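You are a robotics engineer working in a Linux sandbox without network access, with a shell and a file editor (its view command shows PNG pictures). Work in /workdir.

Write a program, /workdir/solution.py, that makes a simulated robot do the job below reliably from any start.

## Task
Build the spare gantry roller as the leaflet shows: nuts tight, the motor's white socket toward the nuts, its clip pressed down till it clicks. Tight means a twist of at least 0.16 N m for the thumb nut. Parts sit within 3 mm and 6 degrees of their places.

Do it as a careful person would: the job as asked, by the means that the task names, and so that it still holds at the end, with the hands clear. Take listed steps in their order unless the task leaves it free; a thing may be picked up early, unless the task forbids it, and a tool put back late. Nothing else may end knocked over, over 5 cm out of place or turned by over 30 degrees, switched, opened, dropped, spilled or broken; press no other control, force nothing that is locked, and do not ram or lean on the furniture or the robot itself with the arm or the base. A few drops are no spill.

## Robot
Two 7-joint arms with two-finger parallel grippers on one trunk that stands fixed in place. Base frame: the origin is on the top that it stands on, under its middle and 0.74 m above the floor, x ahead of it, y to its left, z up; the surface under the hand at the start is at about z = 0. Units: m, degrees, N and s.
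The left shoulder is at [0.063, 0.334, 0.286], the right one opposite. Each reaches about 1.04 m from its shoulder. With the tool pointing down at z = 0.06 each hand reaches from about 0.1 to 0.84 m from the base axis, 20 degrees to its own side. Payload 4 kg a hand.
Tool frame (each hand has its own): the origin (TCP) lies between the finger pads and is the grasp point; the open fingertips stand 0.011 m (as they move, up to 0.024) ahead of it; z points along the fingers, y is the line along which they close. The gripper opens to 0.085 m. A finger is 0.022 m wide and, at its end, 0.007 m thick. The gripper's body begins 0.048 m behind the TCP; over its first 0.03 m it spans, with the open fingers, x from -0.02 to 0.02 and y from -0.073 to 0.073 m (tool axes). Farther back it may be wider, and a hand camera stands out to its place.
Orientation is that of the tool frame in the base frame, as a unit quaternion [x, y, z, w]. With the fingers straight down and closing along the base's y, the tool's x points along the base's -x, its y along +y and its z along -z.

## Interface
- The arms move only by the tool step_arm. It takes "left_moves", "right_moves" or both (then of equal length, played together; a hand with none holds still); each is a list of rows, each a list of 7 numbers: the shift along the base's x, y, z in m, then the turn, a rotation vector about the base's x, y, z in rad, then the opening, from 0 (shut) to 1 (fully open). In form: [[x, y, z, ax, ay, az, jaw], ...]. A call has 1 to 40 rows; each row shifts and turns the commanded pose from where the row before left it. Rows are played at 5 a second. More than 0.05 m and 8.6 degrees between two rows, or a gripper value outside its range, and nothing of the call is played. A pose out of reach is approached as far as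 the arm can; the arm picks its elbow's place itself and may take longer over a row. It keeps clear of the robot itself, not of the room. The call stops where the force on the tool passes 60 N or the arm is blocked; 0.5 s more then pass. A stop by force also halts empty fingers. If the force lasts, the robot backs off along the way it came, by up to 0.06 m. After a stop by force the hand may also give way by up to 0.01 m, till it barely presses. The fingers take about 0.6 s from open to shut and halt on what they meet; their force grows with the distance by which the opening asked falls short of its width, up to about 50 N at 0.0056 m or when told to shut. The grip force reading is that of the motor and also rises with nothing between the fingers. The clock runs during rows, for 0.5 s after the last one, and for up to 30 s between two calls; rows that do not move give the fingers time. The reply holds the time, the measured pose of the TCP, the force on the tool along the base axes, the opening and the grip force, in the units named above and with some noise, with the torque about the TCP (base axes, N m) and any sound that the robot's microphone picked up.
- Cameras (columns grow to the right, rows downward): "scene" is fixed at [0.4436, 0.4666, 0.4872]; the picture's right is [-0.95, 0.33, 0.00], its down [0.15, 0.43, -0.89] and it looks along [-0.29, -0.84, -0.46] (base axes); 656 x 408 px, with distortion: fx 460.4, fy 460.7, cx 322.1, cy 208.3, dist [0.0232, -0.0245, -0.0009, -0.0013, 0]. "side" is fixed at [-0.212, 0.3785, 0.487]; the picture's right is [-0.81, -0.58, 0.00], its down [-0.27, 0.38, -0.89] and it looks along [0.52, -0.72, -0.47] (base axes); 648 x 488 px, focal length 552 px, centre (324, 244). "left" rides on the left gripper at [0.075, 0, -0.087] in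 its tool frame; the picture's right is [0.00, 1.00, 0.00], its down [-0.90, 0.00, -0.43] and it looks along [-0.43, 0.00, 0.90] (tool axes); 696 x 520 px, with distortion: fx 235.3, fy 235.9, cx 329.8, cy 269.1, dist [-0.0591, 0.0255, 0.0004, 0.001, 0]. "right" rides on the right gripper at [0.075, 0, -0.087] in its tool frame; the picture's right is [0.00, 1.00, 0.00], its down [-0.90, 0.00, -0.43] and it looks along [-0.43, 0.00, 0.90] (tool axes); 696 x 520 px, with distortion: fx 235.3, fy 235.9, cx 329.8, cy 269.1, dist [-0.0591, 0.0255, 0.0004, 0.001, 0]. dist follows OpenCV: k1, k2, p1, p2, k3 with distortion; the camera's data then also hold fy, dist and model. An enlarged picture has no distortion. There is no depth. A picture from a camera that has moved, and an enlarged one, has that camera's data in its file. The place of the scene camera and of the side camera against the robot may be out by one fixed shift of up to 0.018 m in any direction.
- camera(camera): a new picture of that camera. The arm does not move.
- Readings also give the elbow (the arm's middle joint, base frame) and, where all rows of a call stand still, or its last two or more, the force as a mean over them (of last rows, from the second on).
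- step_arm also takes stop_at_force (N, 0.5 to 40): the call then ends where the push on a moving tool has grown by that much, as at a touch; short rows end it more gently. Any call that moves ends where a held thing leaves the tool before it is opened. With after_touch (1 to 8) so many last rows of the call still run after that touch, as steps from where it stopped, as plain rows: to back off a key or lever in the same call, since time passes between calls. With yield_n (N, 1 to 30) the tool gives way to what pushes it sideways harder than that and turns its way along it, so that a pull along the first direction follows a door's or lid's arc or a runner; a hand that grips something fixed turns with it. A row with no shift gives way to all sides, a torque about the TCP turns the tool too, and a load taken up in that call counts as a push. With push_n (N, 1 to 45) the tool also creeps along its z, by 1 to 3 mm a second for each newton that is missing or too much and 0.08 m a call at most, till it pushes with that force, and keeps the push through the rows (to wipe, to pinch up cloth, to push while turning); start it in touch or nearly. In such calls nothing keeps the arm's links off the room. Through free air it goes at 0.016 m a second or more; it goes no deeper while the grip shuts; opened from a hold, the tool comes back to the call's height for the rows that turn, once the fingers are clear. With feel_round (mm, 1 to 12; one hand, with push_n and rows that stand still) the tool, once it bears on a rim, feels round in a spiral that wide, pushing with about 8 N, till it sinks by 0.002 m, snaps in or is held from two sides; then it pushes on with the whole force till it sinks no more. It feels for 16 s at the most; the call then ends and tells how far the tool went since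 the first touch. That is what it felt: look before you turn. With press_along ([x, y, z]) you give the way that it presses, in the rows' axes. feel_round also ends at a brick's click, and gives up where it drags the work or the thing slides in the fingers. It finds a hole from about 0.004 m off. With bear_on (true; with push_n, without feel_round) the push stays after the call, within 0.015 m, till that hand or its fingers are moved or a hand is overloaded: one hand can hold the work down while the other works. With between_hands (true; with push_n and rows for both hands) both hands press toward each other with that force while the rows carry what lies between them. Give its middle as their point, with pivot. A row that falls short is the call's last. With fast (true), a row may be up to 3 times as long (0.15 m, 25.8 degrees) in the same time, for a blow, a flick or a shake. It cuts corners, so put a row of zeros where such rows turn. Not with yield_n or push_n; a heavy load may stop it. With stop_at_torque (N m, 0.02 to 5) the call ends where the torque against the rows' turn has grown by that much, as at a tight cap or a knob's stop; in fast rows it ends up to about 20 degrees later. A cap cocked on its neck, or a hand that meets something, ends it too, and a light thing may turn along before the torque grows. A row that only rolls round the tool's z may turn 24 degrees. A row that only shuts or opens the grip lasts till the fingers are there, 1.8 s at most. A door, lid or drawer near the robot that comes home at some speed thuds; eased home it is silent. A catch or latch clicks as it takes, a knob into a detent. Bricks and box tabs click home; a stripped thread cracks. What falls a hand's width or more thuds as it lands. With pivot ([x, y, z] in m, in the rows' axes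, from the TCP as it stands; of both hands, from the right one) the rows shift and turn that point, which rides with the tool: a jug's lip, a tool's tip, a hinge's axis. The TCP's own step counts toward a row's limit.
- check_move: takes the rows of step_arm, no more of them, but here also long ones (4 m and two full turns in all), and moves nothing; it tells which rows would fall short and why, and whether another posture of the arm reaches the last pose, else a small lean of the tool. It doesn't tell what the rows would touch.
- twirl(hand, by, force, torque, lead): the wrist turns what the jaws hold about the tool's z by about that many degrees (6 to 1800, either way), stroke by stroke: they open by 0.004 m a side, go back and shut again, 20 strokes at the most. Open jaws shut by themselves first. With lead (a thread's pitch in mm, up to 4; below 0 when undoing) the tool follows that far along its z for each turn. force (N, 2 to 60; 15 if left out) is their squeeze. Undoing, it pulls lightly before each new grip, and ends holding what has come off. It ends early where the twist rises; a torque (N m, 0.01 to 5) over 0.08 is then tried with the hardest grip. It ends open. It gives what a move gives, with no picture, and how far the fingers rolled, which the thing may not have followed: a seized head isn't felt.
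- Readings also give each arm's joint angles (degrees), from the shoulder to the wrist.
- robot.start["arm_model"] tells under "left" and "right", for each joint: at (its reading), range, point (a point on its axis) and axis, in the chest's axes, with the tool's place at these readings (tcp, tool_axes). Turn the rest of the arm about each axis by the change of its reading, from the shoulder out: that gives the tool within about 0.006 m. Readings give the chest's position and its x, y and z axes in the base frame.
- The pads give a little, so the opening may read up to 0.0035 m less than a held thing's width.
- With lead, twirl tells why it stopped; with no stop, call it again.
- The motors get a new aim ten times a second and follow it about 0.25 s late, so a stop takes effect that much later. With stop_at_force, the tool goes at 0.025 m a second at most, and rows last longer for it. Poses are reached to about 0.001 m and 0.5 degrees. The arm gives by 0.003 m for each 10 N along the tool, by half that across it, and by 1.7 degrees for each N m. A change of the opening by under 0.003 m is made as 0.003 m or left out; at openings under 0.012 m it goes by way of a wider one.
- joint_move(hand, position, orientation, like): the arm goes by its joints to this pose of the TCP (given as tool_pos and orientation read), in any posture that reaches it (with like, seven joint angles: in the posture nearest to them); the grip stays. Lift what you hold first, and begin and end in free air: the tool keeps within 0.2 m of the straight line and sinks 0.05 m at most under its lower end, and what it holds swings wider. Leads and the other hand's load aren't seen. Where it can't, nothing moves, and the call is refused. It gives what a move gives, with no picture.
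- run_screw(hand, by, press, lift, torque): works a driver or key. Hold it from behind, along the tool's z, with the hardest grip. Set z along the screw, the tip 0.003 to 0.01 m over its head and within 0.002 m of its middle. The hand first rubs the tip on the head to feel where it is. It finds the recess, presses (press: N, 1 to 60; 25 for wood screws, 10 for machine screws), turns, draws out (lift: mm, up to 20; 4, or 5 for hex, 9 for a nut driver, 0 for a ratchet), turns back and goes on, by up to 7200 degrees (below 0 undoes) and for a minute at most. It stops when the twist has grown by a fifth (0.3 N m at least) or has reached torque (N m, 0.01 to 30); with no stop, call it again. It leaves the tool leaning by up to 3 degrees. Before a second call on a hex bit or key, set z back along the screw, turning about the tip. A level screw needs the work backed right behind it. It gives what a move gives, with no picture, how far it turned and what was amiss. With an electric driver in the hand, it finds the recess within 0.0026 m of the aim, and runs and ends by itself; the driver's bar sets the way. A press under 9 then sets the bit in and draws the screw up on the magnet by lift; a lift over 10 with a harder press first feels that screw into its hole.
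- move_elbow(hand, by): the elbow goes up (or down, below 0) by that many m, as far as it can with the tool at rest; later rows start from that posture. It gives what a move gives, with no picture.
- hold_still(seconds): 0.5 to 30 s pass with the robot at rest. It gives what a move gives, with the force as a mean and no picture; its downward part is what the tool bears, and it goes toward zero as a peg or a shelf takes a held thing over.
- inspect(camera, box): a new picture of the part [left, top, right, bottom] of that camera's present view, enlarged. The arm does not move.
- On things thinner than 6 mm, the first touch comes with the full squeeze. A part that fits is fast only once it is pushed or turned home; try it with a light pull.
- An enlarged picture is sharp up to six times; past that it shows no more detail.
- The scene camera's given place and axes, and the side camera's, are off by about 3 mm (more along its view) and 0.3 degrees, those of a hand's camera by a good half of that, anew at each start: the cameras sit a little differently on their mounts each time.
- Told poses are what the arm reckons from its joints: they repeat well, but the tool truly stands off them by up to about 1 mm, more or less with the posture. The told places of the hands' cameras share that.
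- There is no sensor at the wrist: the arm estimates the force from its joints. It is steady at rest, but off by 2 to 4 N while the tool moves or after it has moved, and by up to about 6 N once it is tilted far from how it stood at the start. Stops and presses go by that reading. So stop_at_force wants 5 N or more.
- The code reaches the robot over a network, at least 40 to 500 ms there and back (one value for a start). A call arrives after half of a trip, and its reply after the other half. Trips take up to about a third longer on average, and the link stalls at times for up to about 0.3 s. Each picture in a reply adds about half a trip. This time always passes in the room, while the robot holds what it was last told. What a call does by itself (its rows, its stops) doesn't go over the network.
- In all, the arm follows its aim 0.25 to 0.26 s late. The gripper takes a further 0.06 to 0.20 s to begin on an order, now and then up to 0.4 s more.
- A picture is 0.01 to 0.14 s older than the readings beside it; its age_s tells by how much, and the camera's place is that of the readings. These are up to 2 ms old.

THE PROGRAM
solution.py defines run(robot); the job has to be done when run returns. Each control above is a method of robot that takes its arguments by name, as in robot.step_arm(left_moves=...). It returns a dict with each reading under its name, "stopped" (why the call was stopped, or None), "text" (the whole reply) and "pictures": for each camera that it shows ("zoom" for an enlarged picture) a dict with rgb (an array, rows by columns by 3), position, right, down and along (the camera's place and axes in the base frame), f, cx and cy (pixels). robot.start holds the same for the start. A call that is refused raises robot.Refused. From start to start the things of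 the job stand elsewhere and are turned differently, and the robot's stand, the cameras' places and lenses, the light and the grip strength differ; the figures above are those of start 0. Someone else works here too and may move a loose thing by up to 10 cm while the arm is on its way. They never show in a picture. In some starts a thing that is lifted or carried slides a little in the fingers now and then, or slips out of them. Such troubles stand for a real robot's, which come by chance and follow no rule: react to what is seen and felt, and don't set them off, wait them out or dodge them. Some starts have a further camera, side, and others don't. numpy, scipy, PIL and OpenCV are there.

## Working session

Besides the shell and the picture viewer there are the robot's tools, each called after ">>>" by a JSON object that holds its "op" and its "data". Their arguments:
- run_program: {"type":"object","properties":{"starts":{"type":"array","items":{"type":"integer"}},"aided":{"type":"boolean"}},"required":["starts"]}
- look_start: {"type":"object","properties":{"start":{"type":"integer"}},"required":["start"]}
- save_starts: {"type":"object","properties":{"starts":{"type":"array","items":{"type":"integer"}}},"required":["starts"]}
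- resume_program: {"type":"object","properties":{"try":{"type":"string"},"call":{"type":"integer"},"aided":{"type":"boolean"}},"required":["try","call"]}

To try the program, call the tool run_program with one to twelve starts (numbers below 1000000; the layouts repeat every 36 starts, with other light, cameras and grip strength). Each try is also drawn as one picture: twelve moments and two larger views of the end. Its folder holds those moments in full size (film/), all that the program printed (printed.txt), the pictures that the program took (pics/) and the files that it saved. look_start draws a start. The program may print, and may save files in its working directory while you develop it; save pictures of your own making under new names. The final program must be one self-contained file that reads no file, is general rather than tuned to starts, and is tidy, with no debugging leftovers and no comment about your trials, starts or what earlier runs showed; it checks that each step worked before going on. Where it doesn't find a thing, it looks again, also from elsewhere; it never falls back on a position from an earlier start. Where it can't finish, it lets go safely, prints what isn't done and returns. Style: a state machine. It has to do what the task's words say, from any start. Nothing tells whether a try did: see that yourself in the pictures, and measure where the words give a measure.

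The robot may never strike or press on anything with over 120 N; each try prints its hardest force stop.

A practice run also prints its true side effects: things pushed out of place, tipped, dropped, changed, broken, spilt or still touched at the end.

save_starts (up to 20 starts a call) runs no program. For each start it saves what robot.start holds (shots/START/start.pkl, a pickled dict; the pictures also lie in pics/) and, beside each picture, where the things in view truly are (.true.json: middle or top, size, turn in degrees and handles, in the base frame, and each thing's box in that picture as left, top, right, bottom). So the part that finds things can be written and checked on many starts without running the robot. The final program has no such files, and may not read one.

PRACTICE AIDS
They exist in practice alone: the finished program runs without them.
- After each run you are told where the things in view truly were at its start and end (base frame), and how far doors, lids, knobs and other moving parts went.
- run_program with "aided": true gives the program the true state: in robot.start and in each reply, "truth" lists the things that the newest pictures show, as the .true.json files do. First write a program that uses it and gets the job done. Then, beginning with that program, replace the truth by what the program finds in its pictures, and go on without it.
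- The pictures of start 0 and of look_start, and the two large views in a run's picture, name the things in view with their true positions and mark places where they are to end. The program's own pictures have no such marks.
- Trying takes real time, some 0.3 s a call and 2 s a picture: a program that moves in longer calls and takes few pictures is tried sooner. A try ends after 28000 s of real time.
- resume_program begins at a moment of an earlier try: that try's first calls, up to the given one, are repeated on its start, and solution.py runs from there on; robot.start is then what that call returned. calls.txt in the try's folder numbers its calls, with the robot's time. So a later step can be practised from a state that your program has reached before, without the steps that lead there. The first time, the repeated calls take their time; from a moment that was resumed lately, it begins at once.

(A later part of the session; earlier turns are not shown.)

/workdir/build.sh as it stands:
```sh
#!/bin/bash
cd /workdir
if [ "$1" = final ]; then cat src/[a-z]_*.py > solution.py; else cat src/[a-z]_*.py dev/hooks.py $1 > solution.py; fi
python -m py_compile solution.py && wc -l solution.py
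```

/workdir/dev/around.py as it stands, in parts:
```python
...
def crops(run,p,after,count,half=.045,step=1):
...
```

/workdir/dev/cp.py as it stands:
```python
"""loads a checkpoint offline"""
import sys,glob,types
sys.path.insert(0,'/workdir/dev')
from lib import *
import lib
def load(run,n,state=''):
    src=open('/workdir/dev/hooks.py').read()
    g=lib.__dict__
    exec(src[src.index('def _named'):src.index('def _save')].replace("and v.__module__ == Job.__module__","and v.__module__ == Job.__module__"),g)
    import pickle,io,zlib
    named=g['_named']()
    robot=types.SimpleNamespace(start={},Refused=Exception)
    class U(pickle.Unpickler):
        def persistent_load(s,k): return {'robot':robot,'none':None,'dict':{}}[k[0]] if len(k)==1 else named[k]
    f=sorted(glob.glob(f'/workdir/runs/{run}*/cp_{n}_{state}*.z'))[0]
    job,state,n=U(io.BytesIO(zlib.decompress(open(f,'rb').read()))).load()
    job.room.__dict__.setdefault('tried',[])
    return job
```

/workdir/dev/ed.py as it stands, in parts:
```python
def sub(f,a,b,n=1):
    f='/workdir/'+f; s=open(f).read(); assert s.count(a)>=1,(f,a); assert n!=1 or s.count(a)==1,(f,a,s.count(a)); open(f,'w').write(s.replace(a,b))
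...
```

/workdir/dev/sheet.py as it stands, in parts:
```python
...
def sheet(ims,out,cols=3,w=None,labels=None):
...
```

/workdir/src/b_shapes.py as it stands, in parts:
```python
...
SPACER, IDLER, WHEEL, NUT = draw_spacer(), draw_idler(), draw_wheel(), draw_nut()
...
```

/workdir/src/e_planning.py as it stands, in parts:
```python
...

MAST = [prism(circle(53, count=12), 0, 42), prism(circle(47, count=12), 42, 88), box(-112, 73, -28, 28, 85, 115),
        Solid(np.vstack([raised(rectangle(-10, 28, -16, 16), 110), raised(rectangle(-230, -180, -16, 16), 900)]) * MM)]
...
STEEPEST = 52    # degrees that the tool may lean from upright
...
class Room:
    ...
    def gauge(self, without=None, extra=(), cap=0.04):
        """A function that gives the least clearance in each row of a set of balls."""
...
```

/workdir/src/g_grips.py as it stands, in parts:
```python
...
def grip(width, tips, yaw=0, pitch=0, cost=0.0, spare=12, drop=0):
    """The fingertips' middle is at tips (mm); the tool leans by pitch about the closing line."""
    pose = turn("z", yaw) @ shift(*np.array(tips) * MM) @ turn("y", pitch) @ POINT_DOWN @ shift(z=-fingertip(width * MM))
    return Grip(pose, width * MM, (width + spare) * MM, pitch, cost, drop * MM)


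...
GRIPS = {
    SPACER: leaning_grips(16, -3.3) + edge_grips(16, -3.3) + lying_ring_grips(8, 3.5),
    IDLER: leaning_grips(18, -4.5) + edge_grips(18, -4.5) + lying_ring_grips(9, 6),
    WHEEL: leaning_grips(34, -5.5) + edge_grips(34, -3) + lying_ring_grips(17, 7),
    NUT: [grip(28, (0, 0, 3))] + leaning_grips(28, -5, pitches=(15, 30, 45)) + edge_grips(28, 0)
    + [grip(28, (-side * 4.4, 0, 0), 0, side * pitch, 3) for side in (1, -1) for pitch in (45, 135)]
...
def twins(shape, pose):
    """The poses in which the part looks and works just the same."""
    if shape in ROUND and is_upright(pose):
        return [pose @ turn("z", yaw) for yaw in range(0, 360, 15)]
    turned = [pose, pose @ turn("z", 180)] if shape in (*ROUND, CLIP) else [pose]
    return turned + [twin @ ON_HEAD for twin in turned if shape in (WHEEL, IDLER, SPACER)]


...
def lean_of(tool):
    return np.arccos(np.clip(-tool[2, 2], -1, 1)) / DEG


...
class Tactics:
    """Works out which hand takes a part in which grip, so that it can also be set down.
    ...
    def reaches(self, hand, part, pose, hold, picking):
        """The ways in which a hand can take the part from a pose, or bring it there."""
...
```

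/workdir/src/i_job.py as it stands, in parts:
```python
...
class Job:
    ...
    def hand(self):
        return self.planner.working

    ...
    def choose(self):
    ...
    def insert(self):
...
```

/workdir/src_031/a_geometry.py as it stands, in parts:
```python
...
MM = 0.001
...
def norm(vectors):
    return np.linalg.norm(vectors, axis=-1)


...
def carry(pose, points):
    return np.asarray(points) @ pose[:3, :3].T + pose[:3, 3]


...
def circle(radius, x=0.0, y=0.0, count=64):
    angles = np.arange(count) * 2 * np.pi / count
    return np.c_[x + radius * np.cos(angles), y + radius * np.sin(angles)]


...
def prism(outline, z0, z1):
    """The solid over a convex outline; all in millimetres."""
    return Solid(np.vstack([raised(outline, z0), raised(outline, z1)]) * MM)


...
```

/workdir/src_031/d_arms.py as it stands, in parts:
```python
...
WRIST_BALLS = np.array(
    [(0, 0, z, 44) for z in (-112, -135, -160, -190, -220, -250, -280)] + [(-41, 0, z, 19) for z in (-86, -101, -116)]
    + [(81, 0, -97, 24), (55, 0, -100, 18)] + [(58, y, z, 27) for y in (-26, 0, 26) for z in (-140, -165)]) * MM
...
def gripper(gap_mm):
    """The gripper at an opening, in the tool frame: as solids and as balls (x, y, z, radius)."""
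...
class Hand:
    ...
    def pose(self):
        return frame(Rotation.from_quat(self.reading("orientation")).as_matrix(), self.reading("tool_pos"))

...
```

```bash
cd /workdir; ls runs/032_start120*/ | grep cp_ | sort -t_ -k2 -n | tail -30 | tr '\n' ' '; grep -v '^#' runs/032_start120*/log.txt | grep -n "DROP\|TROUBLE\|^parts\|^plan" | tail -32 | cut -c1-330
```

```text
cp_355_choose.z cp_355_recover.z cp_355_seek.z cp_392_choose.z cp_397_choose.z cp_397_recover.z cp_397_seek.z cp_421_choose.z cp_424_choose.z cp_424_recover.z cp_424_seek.z cp_443_choose.z cp_446_choose.z cp_446_recover.z cp_446_seek.z cp_458_choose.z cp_458_recover.z cp_458_seek.z cp_481_choose.z cp_487_choose.z cp_487_recover.z cp_487_seek.z cp_508_choose.z cp_511_choose.z cp_511_recover.z cp_511_seek.z cp_535_choose.z cp_535_recover.z cp_535_seek.z cp_557_choose.z 215:parts nut 419,-156,9/0 0.76; plate 317,-198,21/9 0.93; nut 186,-287,9/0 0.80; clip 364,-526,10/90 0.91; nut 44,-234,9/0 0.75; plate 338,-207,5/12 0.48; motor 402,-284,21/90 0.67; spacer 446,-59,7/89 0.86; spacer 298,-53,21/90 0.49; spacer 15,57,7/90 0.68
217:plan spacer [446.9, -59.3, 7.5, 66.8, 89.8] right pitch -45 cost 42.4 pick 2.5 place 5.4 [ -20.   45.  -42.  132. -141.   16. -159.] [ 13.  40.   1. 116. -44.  61. -23.] 
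233:TROUBLE in choose : no way to take the spacer
237:parts nut 419,-156,9/0 0.76; plate 317,-198,21/9 0.93; nut 186,-287,9/0 0.80; clip 364,-526,10/90 0.91; nut 44,-234,9/0 0.75; plate 338,-207,5/12 0.48; motor 402,-284,21/90 0.67; spacer 298,-53,21/90 0.49; spacer 14,57,7/90 0.71
239:TROUBLE in choose : no way to take the spacer
243:parts nut 419,-156,9/0 0.76; plate 317,-198,21/9 0.93; nut 186,-287,9/0 0.80; clip 364,-526,10/90 0.91; nut 44,-234,9/0 0.75; plate 338,-207,5/12 0.48; motor 402,-284,21/90 0.67; spacer 15,57,7/90 0.55
245:TROUBLE in choose : no way to take the spacer
249:parts nut 419,-156,9/0 0.76; plate 317,-198,21/9 0.93; nut 186,-287,9/0 0.80; clip 364,-526,10/90 0.91; nut 44,-234,9/0 0.75; plate 338,-207,5/12 0.48; motor 402,-284,21/90 0.67; spacer 303,439,7/89 0.52; spacer 295,422,7/89 0.42; spacer 382,425,7/90 0.44; spacer 307,429,7/90 0.42
251:TROUBLE in choose : no way to take the spacer
255:parts nut 419,-156,9/0 0.76; plate 317,-198,21/9 0.93; nut 186,-287,9/0 0.80; clip 364,-526,10/90 0.91; nut 44,-234,9/0 0.75; plate 338,-207,5/12 0.48; motor 402,-284,21/90 0.67; spacer 382,425,7/90 0.44; spacer 15,57,7/90 0.41
257:TROUBLE in choose : no way to take the spacer
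262:parts nut 419,-156,9/0 0.76; plate 317,-198,21/9 0.93; nut 186,-287,9/0 0.80; clip 364,-526,10/90 0.91; nut 44,-234,9/0 0.75; plate 338,-207,5/12 0.48; motor 402,-284,21/90 0.67; spacer 15,57,7/90 0.41; spacer 443,511,7/90 0.56
264:plan spacer [443.0, 511.0, 7.1, -177.4, 90.1] left pitch 0 cost 186.8 pick 26.8 place 26.8 [ -8.  24.   5. 127.  54.  21.  82.] [ -8.  24.   5. 127.  54.  21.  82.] ASIDE [475.3, 497.6, 7.1, -177.4, 90.1]
267:TROUBLE in approach : the spacer is not where it was
271:parts nut 419,-156,9/0 0.76; plate 317,-198,21/9 0.93; nut 186,-287,9/0 0.80; clip 364,-526,10/90 0.91; nut 44,-234,9/0 0.75; plate 338,-207,5/12 0.48; motor 402,-284,21/90 0.67; spacer 15,57,7/90 0.41; spacer 293,422,7/89 0.47; spacer 313,419,7/89 0.44
273:plan spacer [293.7, 422.6, 7.6, -178.4, 89.9] left pitch -45 cost 41.6 pick 5.8 place 5.4 [   9.   49.   31.  102.   -7.   78. -153.] [ 37.  47.   0.  96. -36.  73. -30.] 
276:TROUBLE in approach : the spacer is not where it was
280:parts nut 419,-156,9/0 0.76; plate 317,-198,21/9 0.93; nut 186,-287,9/0 0.80; clip 364,-526,10/90 0.91; nut 44,-234,9/0 0.75; plate 338,-207,5/12 0.48; motor 402,-284,21/90 0.67; spacer 15,57,7/90 0.41; spacer 308,479,7/89 0.47; spacer 472,119,7/89 0.41; spacer 480,-64,7/89 0.47; spacer 266,-2,21/90 0.48
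282:plan spacer [266.2, -2.0, 21.6, -157.8, 90.0] left pitch 0 cost 182.0 pick 22.0 place 22.0 [ 59.  25.  -0. 111.   0.  44.  91.] [ 59.  25.  -0. 111.   0.  44.  91.] ASIDE [241.4, 22.7, 21.6, -157.8, 90.0]
285:TROUBLE in approach : the spacer is not where it was
289:parts nut 419,-156,9/0 0.76; plate 317,-198,21/9 0.93; nut 186,-287,9/0 0.80; clip 364,-526,10/90 0.91; nut 44,-234,9/0 0.75; plate 338,-207,5/12 0.48; motor 402,-284,21/90 0.67; spacer 15,57,7/90 0.41; spacer 308,479,7/89 0.47; spacer 472,119,7/89 0.41; spacer 480,-64,7/89 0.47; spacer 242,-187,7/90 0.65
291:TROUBLE in choose : no way to take the spacer
295:parts nut 419,-156,9/0 0.76; plate 317,-198,21/9 0.93; nut 186,-287,9/0 0.80; clip 364,-526,10/90 0.91; nut 44,-234,9/0 0.75; plate 338,-207,5/12 0.48; motor 402,-284,21/90 0.67; spacer 15,57,7/90 0.41; spacer 308,479,7/89 0.47; spacer 472,119,7/89 0.41; spacer 480,-64,7/89 0.47; spacer 295,-80,21/89 0.43; spacer -59,-472,7/
297:plan spacer [-59.0, -472.8, 7.4, 86.7, 90.1] right pitch 25 cost 84.0 pick 4.1 place 0.1 [158.  58. -84. 132.  41.  60.  86.] [ 53.  44.   5.  87. -36.  35.  67.] ASIDE [401.1, 209.5, 7.5, 1.1, 90.0]
300:TROUBLE in approach : the spacer is not where it was
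304:parts nut 419,-156,9/0 0.76; plate 317,-198,21/9 0.93; nut 186,-287,9/0 0.80; clip 364,-526,10/90 0.91; nut 44,-234,9/0 0.75; plate 338,-207,5/12 0.48; motor 402,-284,21/90 0.67; spacer 15,57,7/90 0.41; spacer 308,479,7/89 0.47; spacer 472,119,7/89 0.41; spacer 480,-64,7/89 0.47; spacer 295,-80,21/89 0.43; spacer -59,-557,7/
306:plan spacer [308.1, 479.5, 7.5, -94.0, 89.8] left pitch 0 cost 195.8 pick 35.8 place 35.8 [-40.  25. -45. 138.  65.  48.  33.] [-40.  25. -45. 138.  65.  48.  33.] ASIDE [321.5, 447.2, 7.5, -94.0, 89.8]
309:TROUBLE in approach : the spacer is not where it was
313:parts nut 419,-156,9/0 0.76; plate 317,-198,21/9 0.93; nut 186,-287,9/0 0.80; clip 364,-526,10/90 0.91; nut 44,-234,9/0 0.75; plate 338,-207,5/12 0.48; motor 402,-284,21/90 0.67; spacer 15,57,7/90 0.41; spacer 472,119,7/89 0.41; spacer 480,-64,7/89 0.47; spacer 295,-80,21/89 0.43; spacer -59,-557,7/89 0.40
315:TROUBLE in choose : no way to take the spacer
319:parts nut 419,-156,9/0 0.76; plate 317,-198,21/9 0.93; nut 186,-287,9/0 0.80; clip 364,-526,10/90 0.91; nut 44,-234,9/0 0.75; plate 338,-207,5/12 0.48; motor 402,-284,21/90 0.67; spacer 15,57,7/90 0.41; spacer 295,-80,21/89 0.43; spacer -59,-557,7/89 0.40; spacer 303,13,21/90 0.41
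321:TROUBLE in choose : no way to take the spacer
```

```bash
cd /workdir/dev; ls ../runs/032_start120*/ | grep cp_ | sort -t_ -k2 -n | tail -42 | head -12| tr '\n' ' '; cat > /tmp/t.py <<'E'
import sys,time; sys.path.insert(0,'/workdir/dev')
from cp import *
def xyy(T): return (T[:3,3]*1000).round(1).tolist()+[round(float(np.degrees(np.arctan2(T[1,0],T[0,0]))),1),round(float(np.degrees(np.arccos(np.clip(T[2,2],-1,1)))),1)]
job=load('032_start120',355,'choose')
room=job.room
print([(p.shape.name,xyy(p.pose),round(p.score,2)) for p in room.parts if not p.seated], job.todo[0][0].name)
for p in room.parts:
    if p.shape is SPACER and not p.seated:
        plan=Tactics(job.planner,{h:0 for h in job.hands}).choose([p],job.seat)
        print(xyy(p.pose), None if plan is None else (plan.hand.name,plan.grip.pitch,plan.grip.width,plan.cost,plan.to_seat))
E
python /tmp/t.py
```

```text
cp_289_choose.z cp_289_recover.z cp_289_seek.z cp_297_choose.z cp_297_recover.z cp_297_seek.z cp_310_choose.z cp_310_recover.z cp_310_seek.z cp_333_choose.z cp_333_recover.z cp_333_seek.z [('nut', [419.4, -156.2, 9.3, 27.3, 0.1], np.float64(0.76)), ('plate', [317.5, -198.1, 21.0, -35.7, 9.1], np.float64(0.93)), ('nut', [186.8, -287.0, 9.0, 25.1, 0.1], np.float64(0.8)), ('clip', [364.4, -526.4, 10.4, 72.2, 90.2], np.float64(0.91)), ('nut', [44.4, -234.4, 9.1, 40.4, 0.3], np.float64(0.75)), ('plate', [338.0, -207.1, 5.2, 29.4, 12.1], np.float64(0.48)), ('motor', [402.4, -284.9, 21.7, 10.5, 90.0], np.float64(0.67)), ('spacer', [15.3, 57.2, 7.7, -168.1, 90.1], np.float64(0.41))] spacer
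[15.3, 57.2, 7.7, -168.1, 90.1] None
```

```bash
cd /workdir/dev; cat around.py | head -40; python - <<'E'
from around import *
c=crops('032_start120*',(15,57,7),0,6,.06)
print(len(c))
sheet([cv2.resize(a,(400,400)) for a,_ in c[:6]],'/workdir/view/a.png',3,w=400,labels=[b for _,b in c[:6]])
E
```

```text
"""crops around a place from the later pictures of a run"""
from replay import *
def crops(run,p,after,count,half=.045,step=1):
    r=Run(run); p=np.array(p)*MM; out=[]
    for n in sorted(r.files):
        if n>after and r.d['views'][n]['zoom']:
            v=r.view(n)
            if (p-v.eye)@v.pose[:3,2]>0 and not hidden(p[None],v.eye,v.blockers)[0] and v.inside(v.project(p[None]),60)[0]:
                u=v.project(p[None])[0].astype(int); k=int(half/v.pixel_size(p))
                im=cv2.copyMakeBorder(v.rgb,k,k,k,k,cv2.BORDER_CONSTANT)[u[1]:u[1]+2*k,u[0]:u[0]+2*k]
                out.append((cv2.resize(im,(300,300)),'%s #%d'%(run[9:],n)))
                if len(out)==count*step: break
    return out[::step]
def show(rows,cols=6):
    out=[x for row in rows for x in (row+[(np.zeros((300,300,3),np.uint8),'')]*cols)[:cols]]
    sheet([a for a,_ in out],'/workdir/view/a.png',cols,w=300,labels=[b for _,b in out])
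6
```

View /workdir/view/a.png

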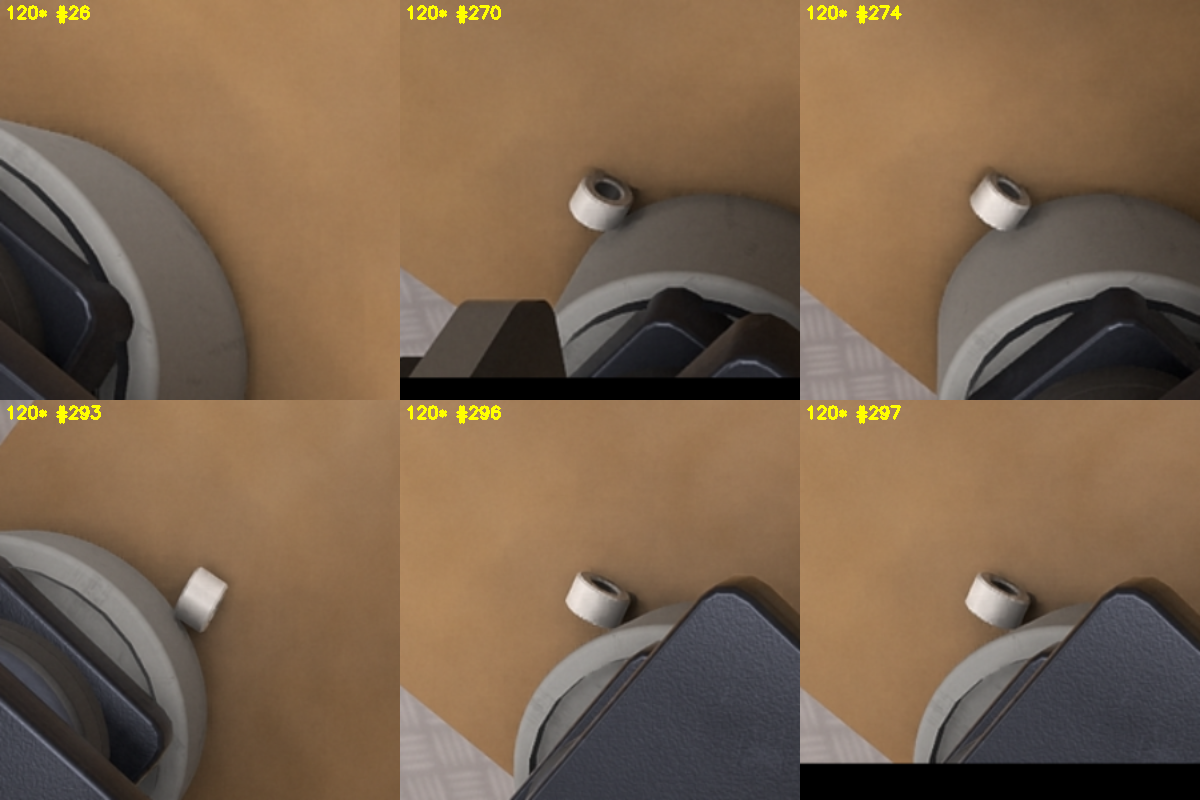

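```bash
cd /workdir/dev; cat > /tmp/t.py <<'E'
import sys,time; sys.path.insert(0,'/workdir/dev')
from cp import *
job=load('032_start120',355,'choose')
room=job.room
p=[p for p in room.parts if p.shape is SPACER and not p.seated][0]
print('clutter near', (norm(room.clutter.data[:,:2]-p.pose[:2,3])<0.08).sum())
T=Tactics(job.planner,{h:0 for h in job.hands})
for g in GRIPS[SPACER][-12:]:
    tools=T.tools(p,p.pose,g,0.075,True)
    clearance=room.gauge(p)
    best=[]
    balls=np.vstack([gripper(round(gap / MM))[1][::2] for gap in (g.opening, g.width)] + [WRIST_BALLS])
    for tool in (tw@g.pose for tw in twins(SPACER,p.pose)):
        if lean_of(tool)<STEEPEST:
            c=carry(tool,balls[:,:3]); f=clearance(c[:,None],balls[:,3:4]) if 0 else np.array([clearance(c[None,i:i+1],balls[i:i+1,3])[0] for i in range(len(c))])
            i=f.argmin(); best.append((round(f[i]*1e3,1),(balls[i]*1e3).round(0).tolist(),round((c[:,2]-1.1*balls[:,3]).min()*1e3,1)))
    print(g.pitch,len(tools),[len(T.reaches(h,p,p.pose,g,True)) for h in job.hands],max(best))
E
python /tmp/t.py
```

```text
clutter near 0
30 0 [0, 0] (np.float64(-4.4), [11.0, 16.0, 24.0, 0.0], np.float64(1.3))
-30 0 [0, 0] (np.float64(-4.4), [-11.0, -16.0, 24.0, 0.0], np.float64(1.3))
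48 0 [0, 0] (np.float64(-4.4), [11.0, 16.0, 24.0, 0.0], np.float64(1.3))
-48 0 [0, 0] (np.float64(-4.4), [-11.0, -16.0, 24.0, 0.0], np.float64(1.3))
30 0 [0, 0] (np.float64(-0.8), [11.0, 16.0, 24.0, 0.0], np.float64(1.3))
-30 0 [0, 0] (np.float64(-0.8), [-11.0, -16.0, 24.0, 0.0], np.float64(1.3))
48 0 [0, 0] (np.float64(-34.5), [0.0, 0.0, -112.0, 44.0], np.float64(1.3))
-48 0 [0, 0] (np.float64(-34.5), [0.0, 0.0, -112.0, 44.0], np.float64(1.3))
30 0 [0, 0] (np.float64(-7.0), [11.0, 16.0, 24.0, 0.0], np.float64(1.3))
-30 0 [0, 0] (np.float64(-7.0), [-11.0, -16.0, 24.0, 0.0], np.float64(1.3))
48 0 [0, 0] (np.float64(-7.0), [11.0, 16.0, 24.0, 0.0], np.float64(1.3))
-48 0 [0, 0] (np.float64(-7.0), [-11.0, -16.0, 24.0, 0.0], np.float64(1.3))
```

```bash
cd /workdir; grep -n "def circle" -A4 src/a_geometry.py; python - <<'E'
import sys; sys.path.insert(0,'/workdir/dev')
from ed import *
sub(E,"MAST = [prism(circle(53, count=12), 0, 42)","MAST = [prism(circle(51, count=24), 0, 42)")
E
cd dev; python /tmp/t.py; python - <<'E'
from cp import *
job=load('032_start120',355,'choose')
p=[p for p in job.room.parts if p.shape is SPACER and not p.seated][0]
plan=Tactics(job.planner,{h:0 for h in job.hands}).choose([p],job.seat)
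print(None if plan is None else (plan.hand.name,plan.grip.pitch,plan.grip.width,plan.cost,plan.to_seat))
E
```

```text
78:def circle(radius, x=0.0, y=0.0, count=64):
79-    angles = np.arange(count) * 2 * np.pi / count
80-    return np.c_[x + radius * np.cos(angles), y + radius * np.sin(angles)]
81-
82-
clutter near 0
30 0 [0, 0] (np.float64(-2.6), [11.0, 16.0, 24.0, 0.0], np.float64(1.3))
-30 0 [0, 0] (np.float64(-2.6), [-11.0, -16.0, 24.0, 0.0], np.float64(1.3))
48 0 [0, 0] (np.float64(-2.6), [11.0, 16.0, 24.0, 0.0], np.float64(1.3))
-48 0 [0, 0] (np.float64(-2.6), [-11.0, -16.0, 24.0, 0.0], np.float64(1.3))
30 1 [0, 0] (np.float64(1.2), [11.0, 16.0, 24.0, 0.0], np.float64(1.3))
-30 1 [0, 0] (np.float64(1.2), [-11.0, -16.0, 24.0, 0.0], np.float64(1.3))
48 0 [0, 0] (np.float64(-34.5), [0.0, 0.0, -112.0, 44.0], np.float64(1.3))
-48 0 [0, 0] (np.float64(-34.5), [0.0, 0.0, -112.0, 44.0], np.float64(1.3))
30 0 [0, 0] (np.float64(-5.7), [11.0, 16.0, 24.0, 0.0], np.float64(1.3))
-30 0 [0, 0] (np.float64(-5.7), [-11.0, -16.0, 24.0, 0.0], np.float64(1.3))
48 0 [0, 0] (np.float64(-5.7), [11.0, 16.0, 24.0, 0.0], np.float64(1.3))
-48 0 [0, 0] (np.float64(-5.7), [-11.0, -16.0, 24.0, 0.0], np.float64(1.3))
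None
```

```bash
cd /workdir; ./build.sh; rm -rf src_033; cp -r src src_033; df -h /workdir | tail -1; du -sh runs
```

```text
2480 solution.py
/dev/vda        252G  5.3G   76G   7% /
3.6G	runs
```

>>> {"op": "run_program", "data": {"starts": [144,160,179,162,174,159,171,173]}}

```text
start 144: the program ran to its end; ended at 982 s after 470 calls; force stops 0; side effects: none; picture: runs/034_start144/film.png
truly, at the start (base frame, m): spacer middle [0.278, 0.045, 0.005], turned -119.0 degrees; spacer middle [0.423, -0.154, 0.005], turned 155.0 degrees; grooved wheel middle [0.368, -0.115, 0.007], turned 115.0 degrees; spacer middle [0.268, -0.032, 0.005], turned -90.0 degrees; spacer middle [0.47, -0.122, 0.005], turned 147.0 degrees; grooved wheel middle [0.292, -0.173, 0.007], turned -19.0 degrees; spacer middle [0.414, -0.285, 0.005], turned -145.0 degrees; spacer middle [0.181, -0.212, 0.005], turned 179.0 degrees; grooved wheel middle [0.114, 0.04, 0.007], turned 144.0 degrees; belt idler middle [0.153, -0.322, 0.006], turned -116.0 degrees; belt idler middle [0.365, -0.194, 0.006], turned -131.0 degrees; motor plate middle [0.129, -0.526, 0.011], turned -92.0 degrees; stepper motor middle [0.362, -0.751, 0.038], turned 97.0 degrees; thumb nut middle [0.162, -0.393, 0.009], turned 62.0 degrees; thumb nut middle [0.282, -0.611, 0.009], turned -82.0 degrees; thumb nut middle [0.23, -0.793, 0.009], turned 95.0 degrees
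truly, at the end (base frame, m): spacer middle [0.23, -0.329, 0.045], turned -84.0 degrees; spacer middle [0.23, -0.329, 0.021], turned 84.0 degrees; grooved wheel middle [0.28, -0.372, 0.033], turned 126.0 degrees; spacer middle [0.281, -0.288, 0.045], turned -93.0 degrees; spacer middle [0.28, -0.372, 0.045], turned 68.0 degrees; grooved wheel middle [0.282, -0.288, 0.033], turned -22.0 degrees; spacer middle [0.282, -0.288, 0.021], turned 163.0 degrees; spacer middle [0.28, -0.372, 0.021], turned -155.0 degrees; grooved wheel middle [0.23, -0.329, 0.033], turned -177.0 degrees; belt idler middle [0.307, -0.344, 0.037], turned -88.0 degrees; belt idler middle [0.307, -0.316, 0.037], turned -148.0 degrees; motor plate middle [0.284, -0.33, 0.061], turned -91.0 degrees; stepper motor middle [0.326, -0.33, 0.067], turned -91.0 degrees; thumb nut middle [0.23, -0.329, 0.067], turned -17.0 degrees; thumb nut middle [0.282, -0.288, 0.067], turned -47.0 degrees; thumb nut middle [0.281, -0.372, 0.067], turned 175.0 degrees
choose: no way to take the plate
choose: no way to take the plate
choose: no way to take the plate
choose: no way to take the plate
The gantry roller is built.

start 160: the program ran to its end; ended at 1064 s after 443 calls; force stops 0; side effects: none; picture: runs/034_start160/film.png
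truly, at the start (base frame, m): spacer middle [0.402, -0.141, 0.005], turned -23.0 degrees; spacer middle [0.365, -0.177, 0.005], turned -148.0 degrees; grooved wheel middle [0.102, -0.091, 0.007], turned 164.0 degrees; spacer middle [0.193, -0.244, 0.005], turned -71.0 degrees; spacer middle [0.429, -0.277, 0.005], turned 151.0 degrees; grooved wheel middle [0.281, -0.141, 0.007], turned -127.0 degrees; spacer middle [0.179, -0.195, 0.005], turned 58.0 degrees; spacer middle [0.132, -0.188, 0.005], turned 140.0 degrees; grooved wheel middle [0.348, -0.014, 0.007], turned -167.0 degrees; belt idler middle [0.139, -0.032, 0.006], turned -145.0 degrees; belt idler middle [0.416, -0.196, 0.006], turned 96.0 degrees; motor plate middle [0.139, -0.531, 0.011], turned -174.0 degrees; stepper motor middle [0.41, -0.482, 0.038], turned -12.0 degrees; thumb nut middle [0.509, -0.759, 0.009], turned 47.0 degrees; thumb nut middle [0.326, -0.806, 0.009], turned -96.0 degrees; thumb nut middle [0.309, -0.434, 0.009], turned -43.0 degrees
truly, at the end (base frame, m): spacer middle [0.281, -0.372, 0.045], turned -24.0 degrees; spacer middle [0.229, -0.33, 0.021], turned 168.0 degrees; spacer middle [0.23, -0.33, 0.045], turned -40.0 degrees; spacer middle [0.281, -0.288, 0.021], turned 107.0 degrees; grooved wheel middle [0.281, -0.288, 0.033], turned -125.0 degrees; spacer middle [0.281, -0.372, 0.021], turned 88.0 degrees; spacer middle [0.282, -0.288, 0.045], turned 126.0 degrees; grooved wheel middle [0.281, -0.372, 0.033], turned -152.0 degrees; belt idler middle [0.308, -0.344, 0.037], turned -112.0 degrees; belt idler middle [0.308, -0.316, 0.037], turned 97.0 degrees; motor plate middle [0.284, -0.33, 0.061], turned -90.0 degrees; stepper motor middle [0.326, -0.33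, 0.067], turned -90.0 degrees; thumb nut middle [0.281, -0.372, 0.067], turned 100.0 degrees; thumb nut middle [0.282, -0.288, 0.067], turned -122.0 degrees; thumb nut middle [0.23, -0.33, 0.067], turned -87.0 degrees; motor clip middle [0.329, -0.331, 0.083], turned -90.0 degrees
pick: the fingers did not get the spacer
approach: the clip is not where it was
The gantry roller is built.

start 179: the program ran to its end; ended at 1086 s after 496 calls; force stops 0; side effects: none; picture: runs/034_start179/film.png
truly, at the start (base frame, m): spacer middle [0.308, -0.238, 0.005], turned 124.0 degrees; spacer middle [0.173, -0.163, 0.005], turned -146.0 degrees; grooved wheel middle [0.363, -0.053, 0.007], turned 136.0 degrees; spacer middle [0.295, -0.103, 0.005], turned -53.0 degrees; spacer middle [0.159, -0.052, 0.005], turned 10.0 degrees; grooved wheel middle [0.395, -0.241, 0.007], turned -65.0 degrees; spacer middle [0.237, -0.157, 0.005], turned -127.0 degrees; spacer middle [0.205, -0.094, 0.005], turned -127.0 degrees; grooved wheel middle [0.169, -0.23, 0.007], turned -26.0 degrees; belt idler middle [0.037, -0.17, 0.006], turned 136.0 degrees; belt idler middle [0.072, -0.071, 0.006], turned -34.0 degrees; motor plate middle [0.146, -0.488, 0.02], turned 63.0 degrees; stepper motor middle [0.439, -0.585, 0.038], turned -71.0 degrees; thumb nut middle [0.286, -0.616, 0.009], turned 2.0 degrees; thumb nut middle [0.361, -0.431, 0.009], turned -39.0 degrees; thumb nut middle [0.146, -0.583, 0.009], turned 120.0 degrees
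truly, at the end (base frame, m): spacer middle [0.23, -0.329, 0.045], turned 97.0 degrees; spacer middle [0.28, -0.372, 0.021], turned 153.0 degrees; grooved wheel middle [0.23, -0.329, 0.033], turned 119.0 degrees; spacer middle [0.23, -0.329, 0.021], turned -42.0 degrees; spacer middle [0.281, -0.372, 0.045], turned 83.0 degrees; grooved wheel middle [0.281, -0.288, 0.033], turned -85.0 degrees; spacer middle [0.281, -0.288, 0.021], turned 170.0 degrees; spacer middle [0.282, -0.288, 0.045], turned -128.0 degrees; grooved wheel middle [0.28, -0.372, 0.033], turned -16.0 degrees; belt idler middle [0.307, -0.344, 0.037], turned 8.0 degrees; belt idler middle [0.307, -0.316, 0.037], turned -111.0 degrees; motor plate middle [0.284, -0.329, 0.061], turned -91.0 degrees; stepper motor middle [0.326, -0.33, 0.067], turned -91.0 degrees; thumb nut middle [0.281, -0.372, 0.067], turned 114.0 degrees; thumb nut middle [0.282, -0.288, 0.067], turned -80.0 degrees; thumb nut middle [0.23, -0.329, 0.067], turned 51.0 degrees
pick: the fingers did not get the idler
bring: the right arm was stopped: stopped (right hand): the held thing left the tool; the commanded pose is now the measured one
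pick: the right arm was stopped: stopped in row 7 (right hand): the held thing left the tool; the commanded pose is now the measured one
The gantry roller is built.

start 162: the program ran to its end; ended at 958 s after 433 calls; force stops 1, the hardest at 60 N; side effects: none; picture: runs/034_start162/film.png
truly, at the start (base frame, m): spacer middle [0.258, 0.529, 0.005], turned 148.0 degrees; spacer middle [0.423, 0.02, 0.005], turned 94.0 degrees; grooved wheel middle [0.363, 0.564, 0.007], turned -2.0 degrees; spacer middle [0.395, 0.207, 0.005], turned -46.0 degrees; spacer middle [0.204, 0.357, 0.005], turned 19.0 degrees; grooved wheel middle [0.308, 0.415, 0.007], turned -43.0 degrees; spacer middle [0.389, 0.15, 0.005], turned -140.0 degrees; spacer middle [0.243, 0.383, 0.005], turned -86.0 degrees; grooved wheel middle [0.267, 0.276, 0.007], turned 79.0 degrees; belt idler middle [0.343, 0.311, 0.006], turned -48.0 degrees; belt idler middle [0.497, 0.45, 0.006], turned -121.0 degrees; motor plate middle [0.194, -0.013, 0.023], turned 44.0 degrees; stepper motor middle [0.34, -0.166, 0.038], turned 158.0 degrees; thumb nut middle [0.372, 0.055, 0.009], turned 64.0 degrees; thumb nut middle [0.135, -0.186, 0.009], turned 156.0 degrees; thumb nut middle [0.122, -0.255, 0.009], turned 133.0 degrees
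truly, at the end (base frame, m): spacer middle [0.23, 0.171, 0.045], turned -166.0 degrees; spacer middle [0.23, 0.171, 0.021], turned 104.0 degrees; grooved wheel middle [0.23, 0.171, 0.033], turned -61.0 degrees; spacer middle [0.281, 0.128, 0.021], turned -45.0 degrees; spacer middle [0.282, 0.212, 0.045], turned 15.0 degrees; grooved wheel middle [0.281, 0.128, 0.033], turned -60.0 degrees; spacer middle [0.281, 0.212, 0.021], turned -141.0 degrees; spacer middle [0.28, 0.128, 0.045], turned -74.0 degrees; grooved wheel middle [0.282, 0.212, 0.033], turned 92.0 degrees; belt idler middle [0.308, 0.184, 0.037], turned -64.0 degrees; belt idler middle [0.307, 0.156, 0.037], turned -67.0 degrees; motor plate middle [0.284, 0.17, 0.061], turned -91.0 degrees; stepper motor middle [0.326, 0.17, 0.067], turned -91.0 degrees; thumb nut middle [0.282, 0.212, 0.067], turned -112.0 degrees; thumb nut middle [0.281, 0.128, 0.067], turned 84.0 degrees; thumb nut middle [0.23, 0.171, 0.067], turned 58.0 degrees
pick: the fingers did not get the spacer
The gantry roller is built.

start 174: the program ran to its end; ended at 901 s after 404 calls; force stops 0; side effects: none; picture: runs/034_start174/film.png
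truly, at the start (base frame, m): spacer middle [0.183, 0.306, 0.005], turned 170.0 degrees; spacer middle [0.17, 0.48, 0.005], turned 14.0 degrees; grooved wheel middle [0.282, 0.276, 0.007], turned -106.0 degrees; spacer middle [0.404, 0.182, 0.005], turned 89.0 degrees; spacer middle [0.384, 0.292, 0.005], turned 173.0 degrees; grooved wheel middle [0.293, 0.043, 0.007], turned 71.0 degrees; spacer middle [0.143, 0.168, 0.005], turned -107.0 degrees; spacer middle [0.258, 0.327, 0.005], turned -89.0 degrees; grooved wheel middle [0.287, 0.473, 0.007], turned 153.0 degrees; belt idler middle [0.135, 0.214, 0.006], turned 88.0 degrees; belt idler middle [0.198, 0.346, 0.006], turned 165.0 degrees; motor plate middle [0.287, -0.082, 0.022], turned 82.0 degrees; stepper motor middle [0.344, -0.233, 0.038], turned 19.0 degrees; thumb nut middle [0.372, 0.039, 0.009], turned -117.0 degrees; thumb nut middle [0.13, -0.029, 0.009], turned 49.0 degrees; thumb nut middle [0.391, 0.102, 0.009], turned -25.0 degrees
truly, at the end (base frame, m): spacer middle [0.282, 0.212, 0.045], turned 166.0 degrees; spacer middle [0.229, 0.171, 0.045], turned 32.0 degrees; grooved wheel middle [0.282, 0.212, 0.033], turned -93.0 degrees; spacer middle [0.282, 0.212, 0.021], turned 103.0 degrees; spacer middle [0.281, 0.128, 0.045], turned 169.0 degrees; grooved wheel middle [0.281, 0.128, 0.033], turned 64.0 degrees; spacer middle [0.23, 0.171, 0.021], turned -120.0 degrees; spacer middle [0.281, 0.128, 0.021], turned -92.0 degrees; grooved wheel middle [0.23, 0.171, 0.033], turned 180.0 degrees; belt idler middle [0.308, 0.184, 0.037], turned 70.0 degrees; belt idler middle [0.307, 0.156, 0.037], turned 134.0 degrees; motor plate middle [0.284, 0.17, 0.061], turned -91.0 degrees; stepper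 motor middle [0.326, 0.17, 0.067], turned -91.0 degrees; thumb nut middle [0.281, 0.128, 0.067], turned -92.0 degrees; thumb nut middle [0.23, 0.171, 0.067], turned -78.0 degrees; thumb nut middle [0.282, 0.212, 0.067], turned -111.0 degrees
The gantry roller is built.

start 159: the program ran to its end; ended at 895 s after 416 calls; force stops 0; side effects: none; picture: runs/034_start159/film.png
truly, at the start (base frame, m): spacer middle [0.278, 0.284, 0.005], turned -25.0 degrees; spacer middle [0.236, 0.187, 0.005], turned 17.0 degrees; grooved wheel middle [0.288, 0.126, 0.007], turned 128.0 degrees; spacer middle [0.34, 0.221, 0.005], turned 128.0 degrees; spacer middle [0.391, -0.124, 0.005], turned -153.0 degrees; grooved wheel middle [0.102, 0.019, 0.007], turned 11.0 degrees; spacer middle [0.409, 0.101, 0.005], turned 84.0 degrees; spacer middle [0.189, 0.064, 0.005], turned -3.0 degrees; grooved wheel middle [0.386, 0.285, 0.007], turned 160.0 degrees; belt idler middle [0.11, 0.251, 0.006], turned 77.0 degrees; belt idler middle [0.363, 0.11, 0.006], turned 1.0 degrees; motor plate middle [0.299, -0.19, 0.025], turned -178.0 degrees; stepper motor middle [0.337, -0.344, 0.038], turned 51.0 degrees; thumb nut middle [0.232, -0.313, 0.009], turned -133.0 degrees; thumb nut middle [0.453, -0.43, 0.009], turned -84.0 degrees; thumb nut middle [0.501, -0.319, 0.009], turned 21.0 degrees
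truly, at the end (base frame, m): spacer middle [0.23, -0.029, 0.045], turned -44.0 degrees; spacer middle [0.281, 0.012, 0.045], turned -2.0 degrees; grooved wheel middle [0.282, 0.012, 0.033], turned 109.0 degrees; spacer middle [0.281, -0.072, 0.045], turned 112.0 degrees; spacer middle [0.281, 0.012, 0.021], turned -124.0 degrees; grooved wheel middle [0.23, -0.029, 0.033], turned -21.0 degrees; spacer middle [0.23, -0.029, 0.021], turned 93.0 degrees; spacer middle [0.28, -0.072, 0.021], turned -31.0 degrees; grooved wheel middle [0.28, -0.072, 0.033], turned 127.0 degrees; belt idler middle [0.307, -0.044, 0.037], turned 3.0 degrees; belt idler middle [0.308, -0.016, 0.037], turned 10.0 degrees; motor plate middle [0.283, -0.03, 0.061], turned -91.0 degrees; stepper motor middle [0.325, -0.031, 0.067], turned -91.0 degrees; thumb nut middle [0.229, -0.029, 0.067], turned 176.0 degrees; thumb nut middle [0.28, -0.072, 0.067], turned -56.0 degrees; thumb nut middle [0.281, 0.012, 0.067], turned -11.0 degrees
pick: the fingers did not get the spacer
The gantry roller is built.

start 171: the program ran to its end; ended at 1172 s after 475 calls; force stops 0; side effects: none; picture: runs/034_start171/film.png
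truly, at the start (base frame, m): spacer middle [0.27, 0.028, 0.005], turned 167.0 degrees; spacer middle [0.111, 0.081, 0.005], turned -168.0 degrees; grooved wheel middle [0.203, 0.293, 0.007], turned 153.0 degrees; spacer middle [0.222, 0.031, 0.005], turned -15.0 degrees; spacer middle [0.439, 0.253, 0.005], turned 106.0 degrees; grooved wheel middle [0.387, 0.175, 0.007], turned -166.0 degrees; spacer middle [0.314, 0.016, 0.005], turned -168.0 degrees; spacer middle [0.15, -0.022, 0.005], turned -179.0 degrees; grooved wheel middle [0.409, 0.062, 0.007], turned 9.0 degrees; belt idler middle [0.183, 0.041, 0.006], turned -119.0 degrees; belt idler middle [0.309, 0.065, 0.006], turned -46.0 degrees; motor plate middle [0.421, -0.396, 0.011], turned -135.0 degrees; stepper motor middle [0.226, -0.361, 0.038], turned -36.0 degrees; thumb nut middle [0.363, -0.524, 0.009], turned 20.0 degrees; thumb nut middle [0.134, -0.16, 0.009], turned -162.0 degrees; thumb nut middle [0.364, -0.187, 0.009], turned -33.0 degrees
truly, at the end (base frame, m): spacer middle [0.28, -0.122, 0.021], turned 147.0 degrees; spacer middle [0.28, -0.122, 0.045], turned 146.0 degrees; grooved wheel middle [0.229, -0.079, 0.033], turned 121.0 degrees; spacer middle [0.229, -0.079, 0.021], turned -33.0 degrees; spacer middle [0.229, -0.079, 0.045], turned 103.0 degrees; grooved wheel middle [0.28, -0.122, 0.033], turned 162.0 degrees; spacer middle [0.282, -0.038, 0.021], turned -142.0 degrees; spacer middle [0.281, -0.038, 0.045], turned 159.0 degrees; grooved wheel middle [0.281, -0.038, 0.033], turned 16.0 degrees; belt idler middle [0.307, -0.094, 0.037], turned -174.0 degrees; belt idler middle [0.307, -0.066, 0.037], turned -56.0 degrees; motor plate middle [0.283, -0.08, 0.061],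 turned -91.0 degrees; stepper motor middle [0.226, -0.361, 0.038], turned -36.0 degrees; thumb nut middle [0.363, -0.524, 0.009], turned 20.0 degrees; thumb nut middle [0.134, -0.16, 0.009], turned -162.0 degrees; thumb nut middle [0.281, -0.038, 0.067], turned -71.0 degrees
run_down: the nut does not come down
run_down: the nut does not come down
run_down: the nut does not come down
run_down: the nut does not come down
run_down: the nut does not come down
run_down: the nut does not come down
run_down: the nut does not come down
run_down: the nut does not come down
run_down: the nut does not come down
run_down: the nut does not come down
run_down: the nut does not come down
run_down: the nut does not come down
run_down: the nut does not come down
Not done: nut, nut, nut, motor, clip

start 173: the program ran to its end; ended at 1322 s after 528 calls; force stops 0; side effects: none; picture: runs/034_start173/film.png
truly, at the start (base frame, m): spacer middle [0.093, -0.014, 0.005], turned -107.0 degrees; spacer middle [0.392, 0.1, 0.005], turned -134.0 degrees; grooved wheel middle [0.442, 0.268, 0.007], turned 106.0 degrees; spacer middle [0.434, 0.043, 0.005], turned 148.0 degrees; spacer middle [0.388, -0.067, 0.005], turned 146.0 degrees; grooved wheel middle [0.289, 0.192, 0.007], turned -68.0 degrees; spacer middle [0.174, 0.147, 0.005], turned -90.0 degrees; spacer middle [0.241, 0.115, 0.005], turned -124.0 degrees; grooved wheel middle [0.152, -0.019, 0.007], turned 97.0 degrees; belt idler middle [0.231, 0.163, 0.006], turned 111.0 degrees; belt idler middle [0.071, 0.108, 0.006], turned -142.0 degrees; motor plate middle [0.327, -0.26, 0.021], turned -102.0 degrees; stepper motor middle [0.388, -0.394, 0.038], turned -104.0 degrees; thumb nut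 middle [0.19, -0.136, 0.009], turned -78.0 degrees; thumb nut middle [0.08, -0.243, 0.009], turned -62.0 degrees; thumb nut middle [0.177, -0.333, 0.009], turned 104.0 degrees
truly, at the end (base frame, m): spacer middle [0.229, -0.029, 0.045], turned -111.0 degrees; spacer middle [0.28, -0.072, 0.045], turned -139.0 degrees; grooved wheel middle [0.23, -0.029, 0.033], turned 101.0 degrees; spacer middle [0.23, -0.029, 0.021], turned 161.0 degrees; spacer middle [0.282, 0.012, 0.021], turned 143.0 degrees; grooved wheel middle [0.28, -0.072, 0.033], turned -58.0 degrees; spacer middle [0.282, 0.012, 0.045], turned -107.0 degrees; spacer middle [0.28, -0.072, 0.021], turned -144.0 degrees; grooved wheel middle [0.282, 0.012, 0.033], turned 63.0 degrees; belt idler middle [0.308, -0.016, 0.037], turned 97.0 degrees; motor plate middle [0.284, -0.03, 0.061], turned -91.0 degrees; stepper motor middle [0.388, -0.394, 0.038], turned -104.0 degrees; thumb nut middle [0.282, 0.012, 0.067], turned -101.0 degrees; thumb nut middle [0.08, -0.243, 0.009], turned -62.0 degrees; thumb nut middle [0.28, -0.072, 0.067], turned -58.0 degrees; motor clip middle [0.078, -0.168, 0.01], turned -19.0 degrees
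run_down: the nut does not come down
run_down: the nut does not come down
run_down: the nut does not come down
run_down: the nut does not come down
run_down: the nut does not come down
run_down: the nut does not come down
run_down: the nut does not come down
run_down: the nut does not come down
run_down: the nut does not come down
run_down: the nut does not come down
run_down: the nut does not come down
run_down: the nut does not come down
Not done: nut, nut, motor, clip
```

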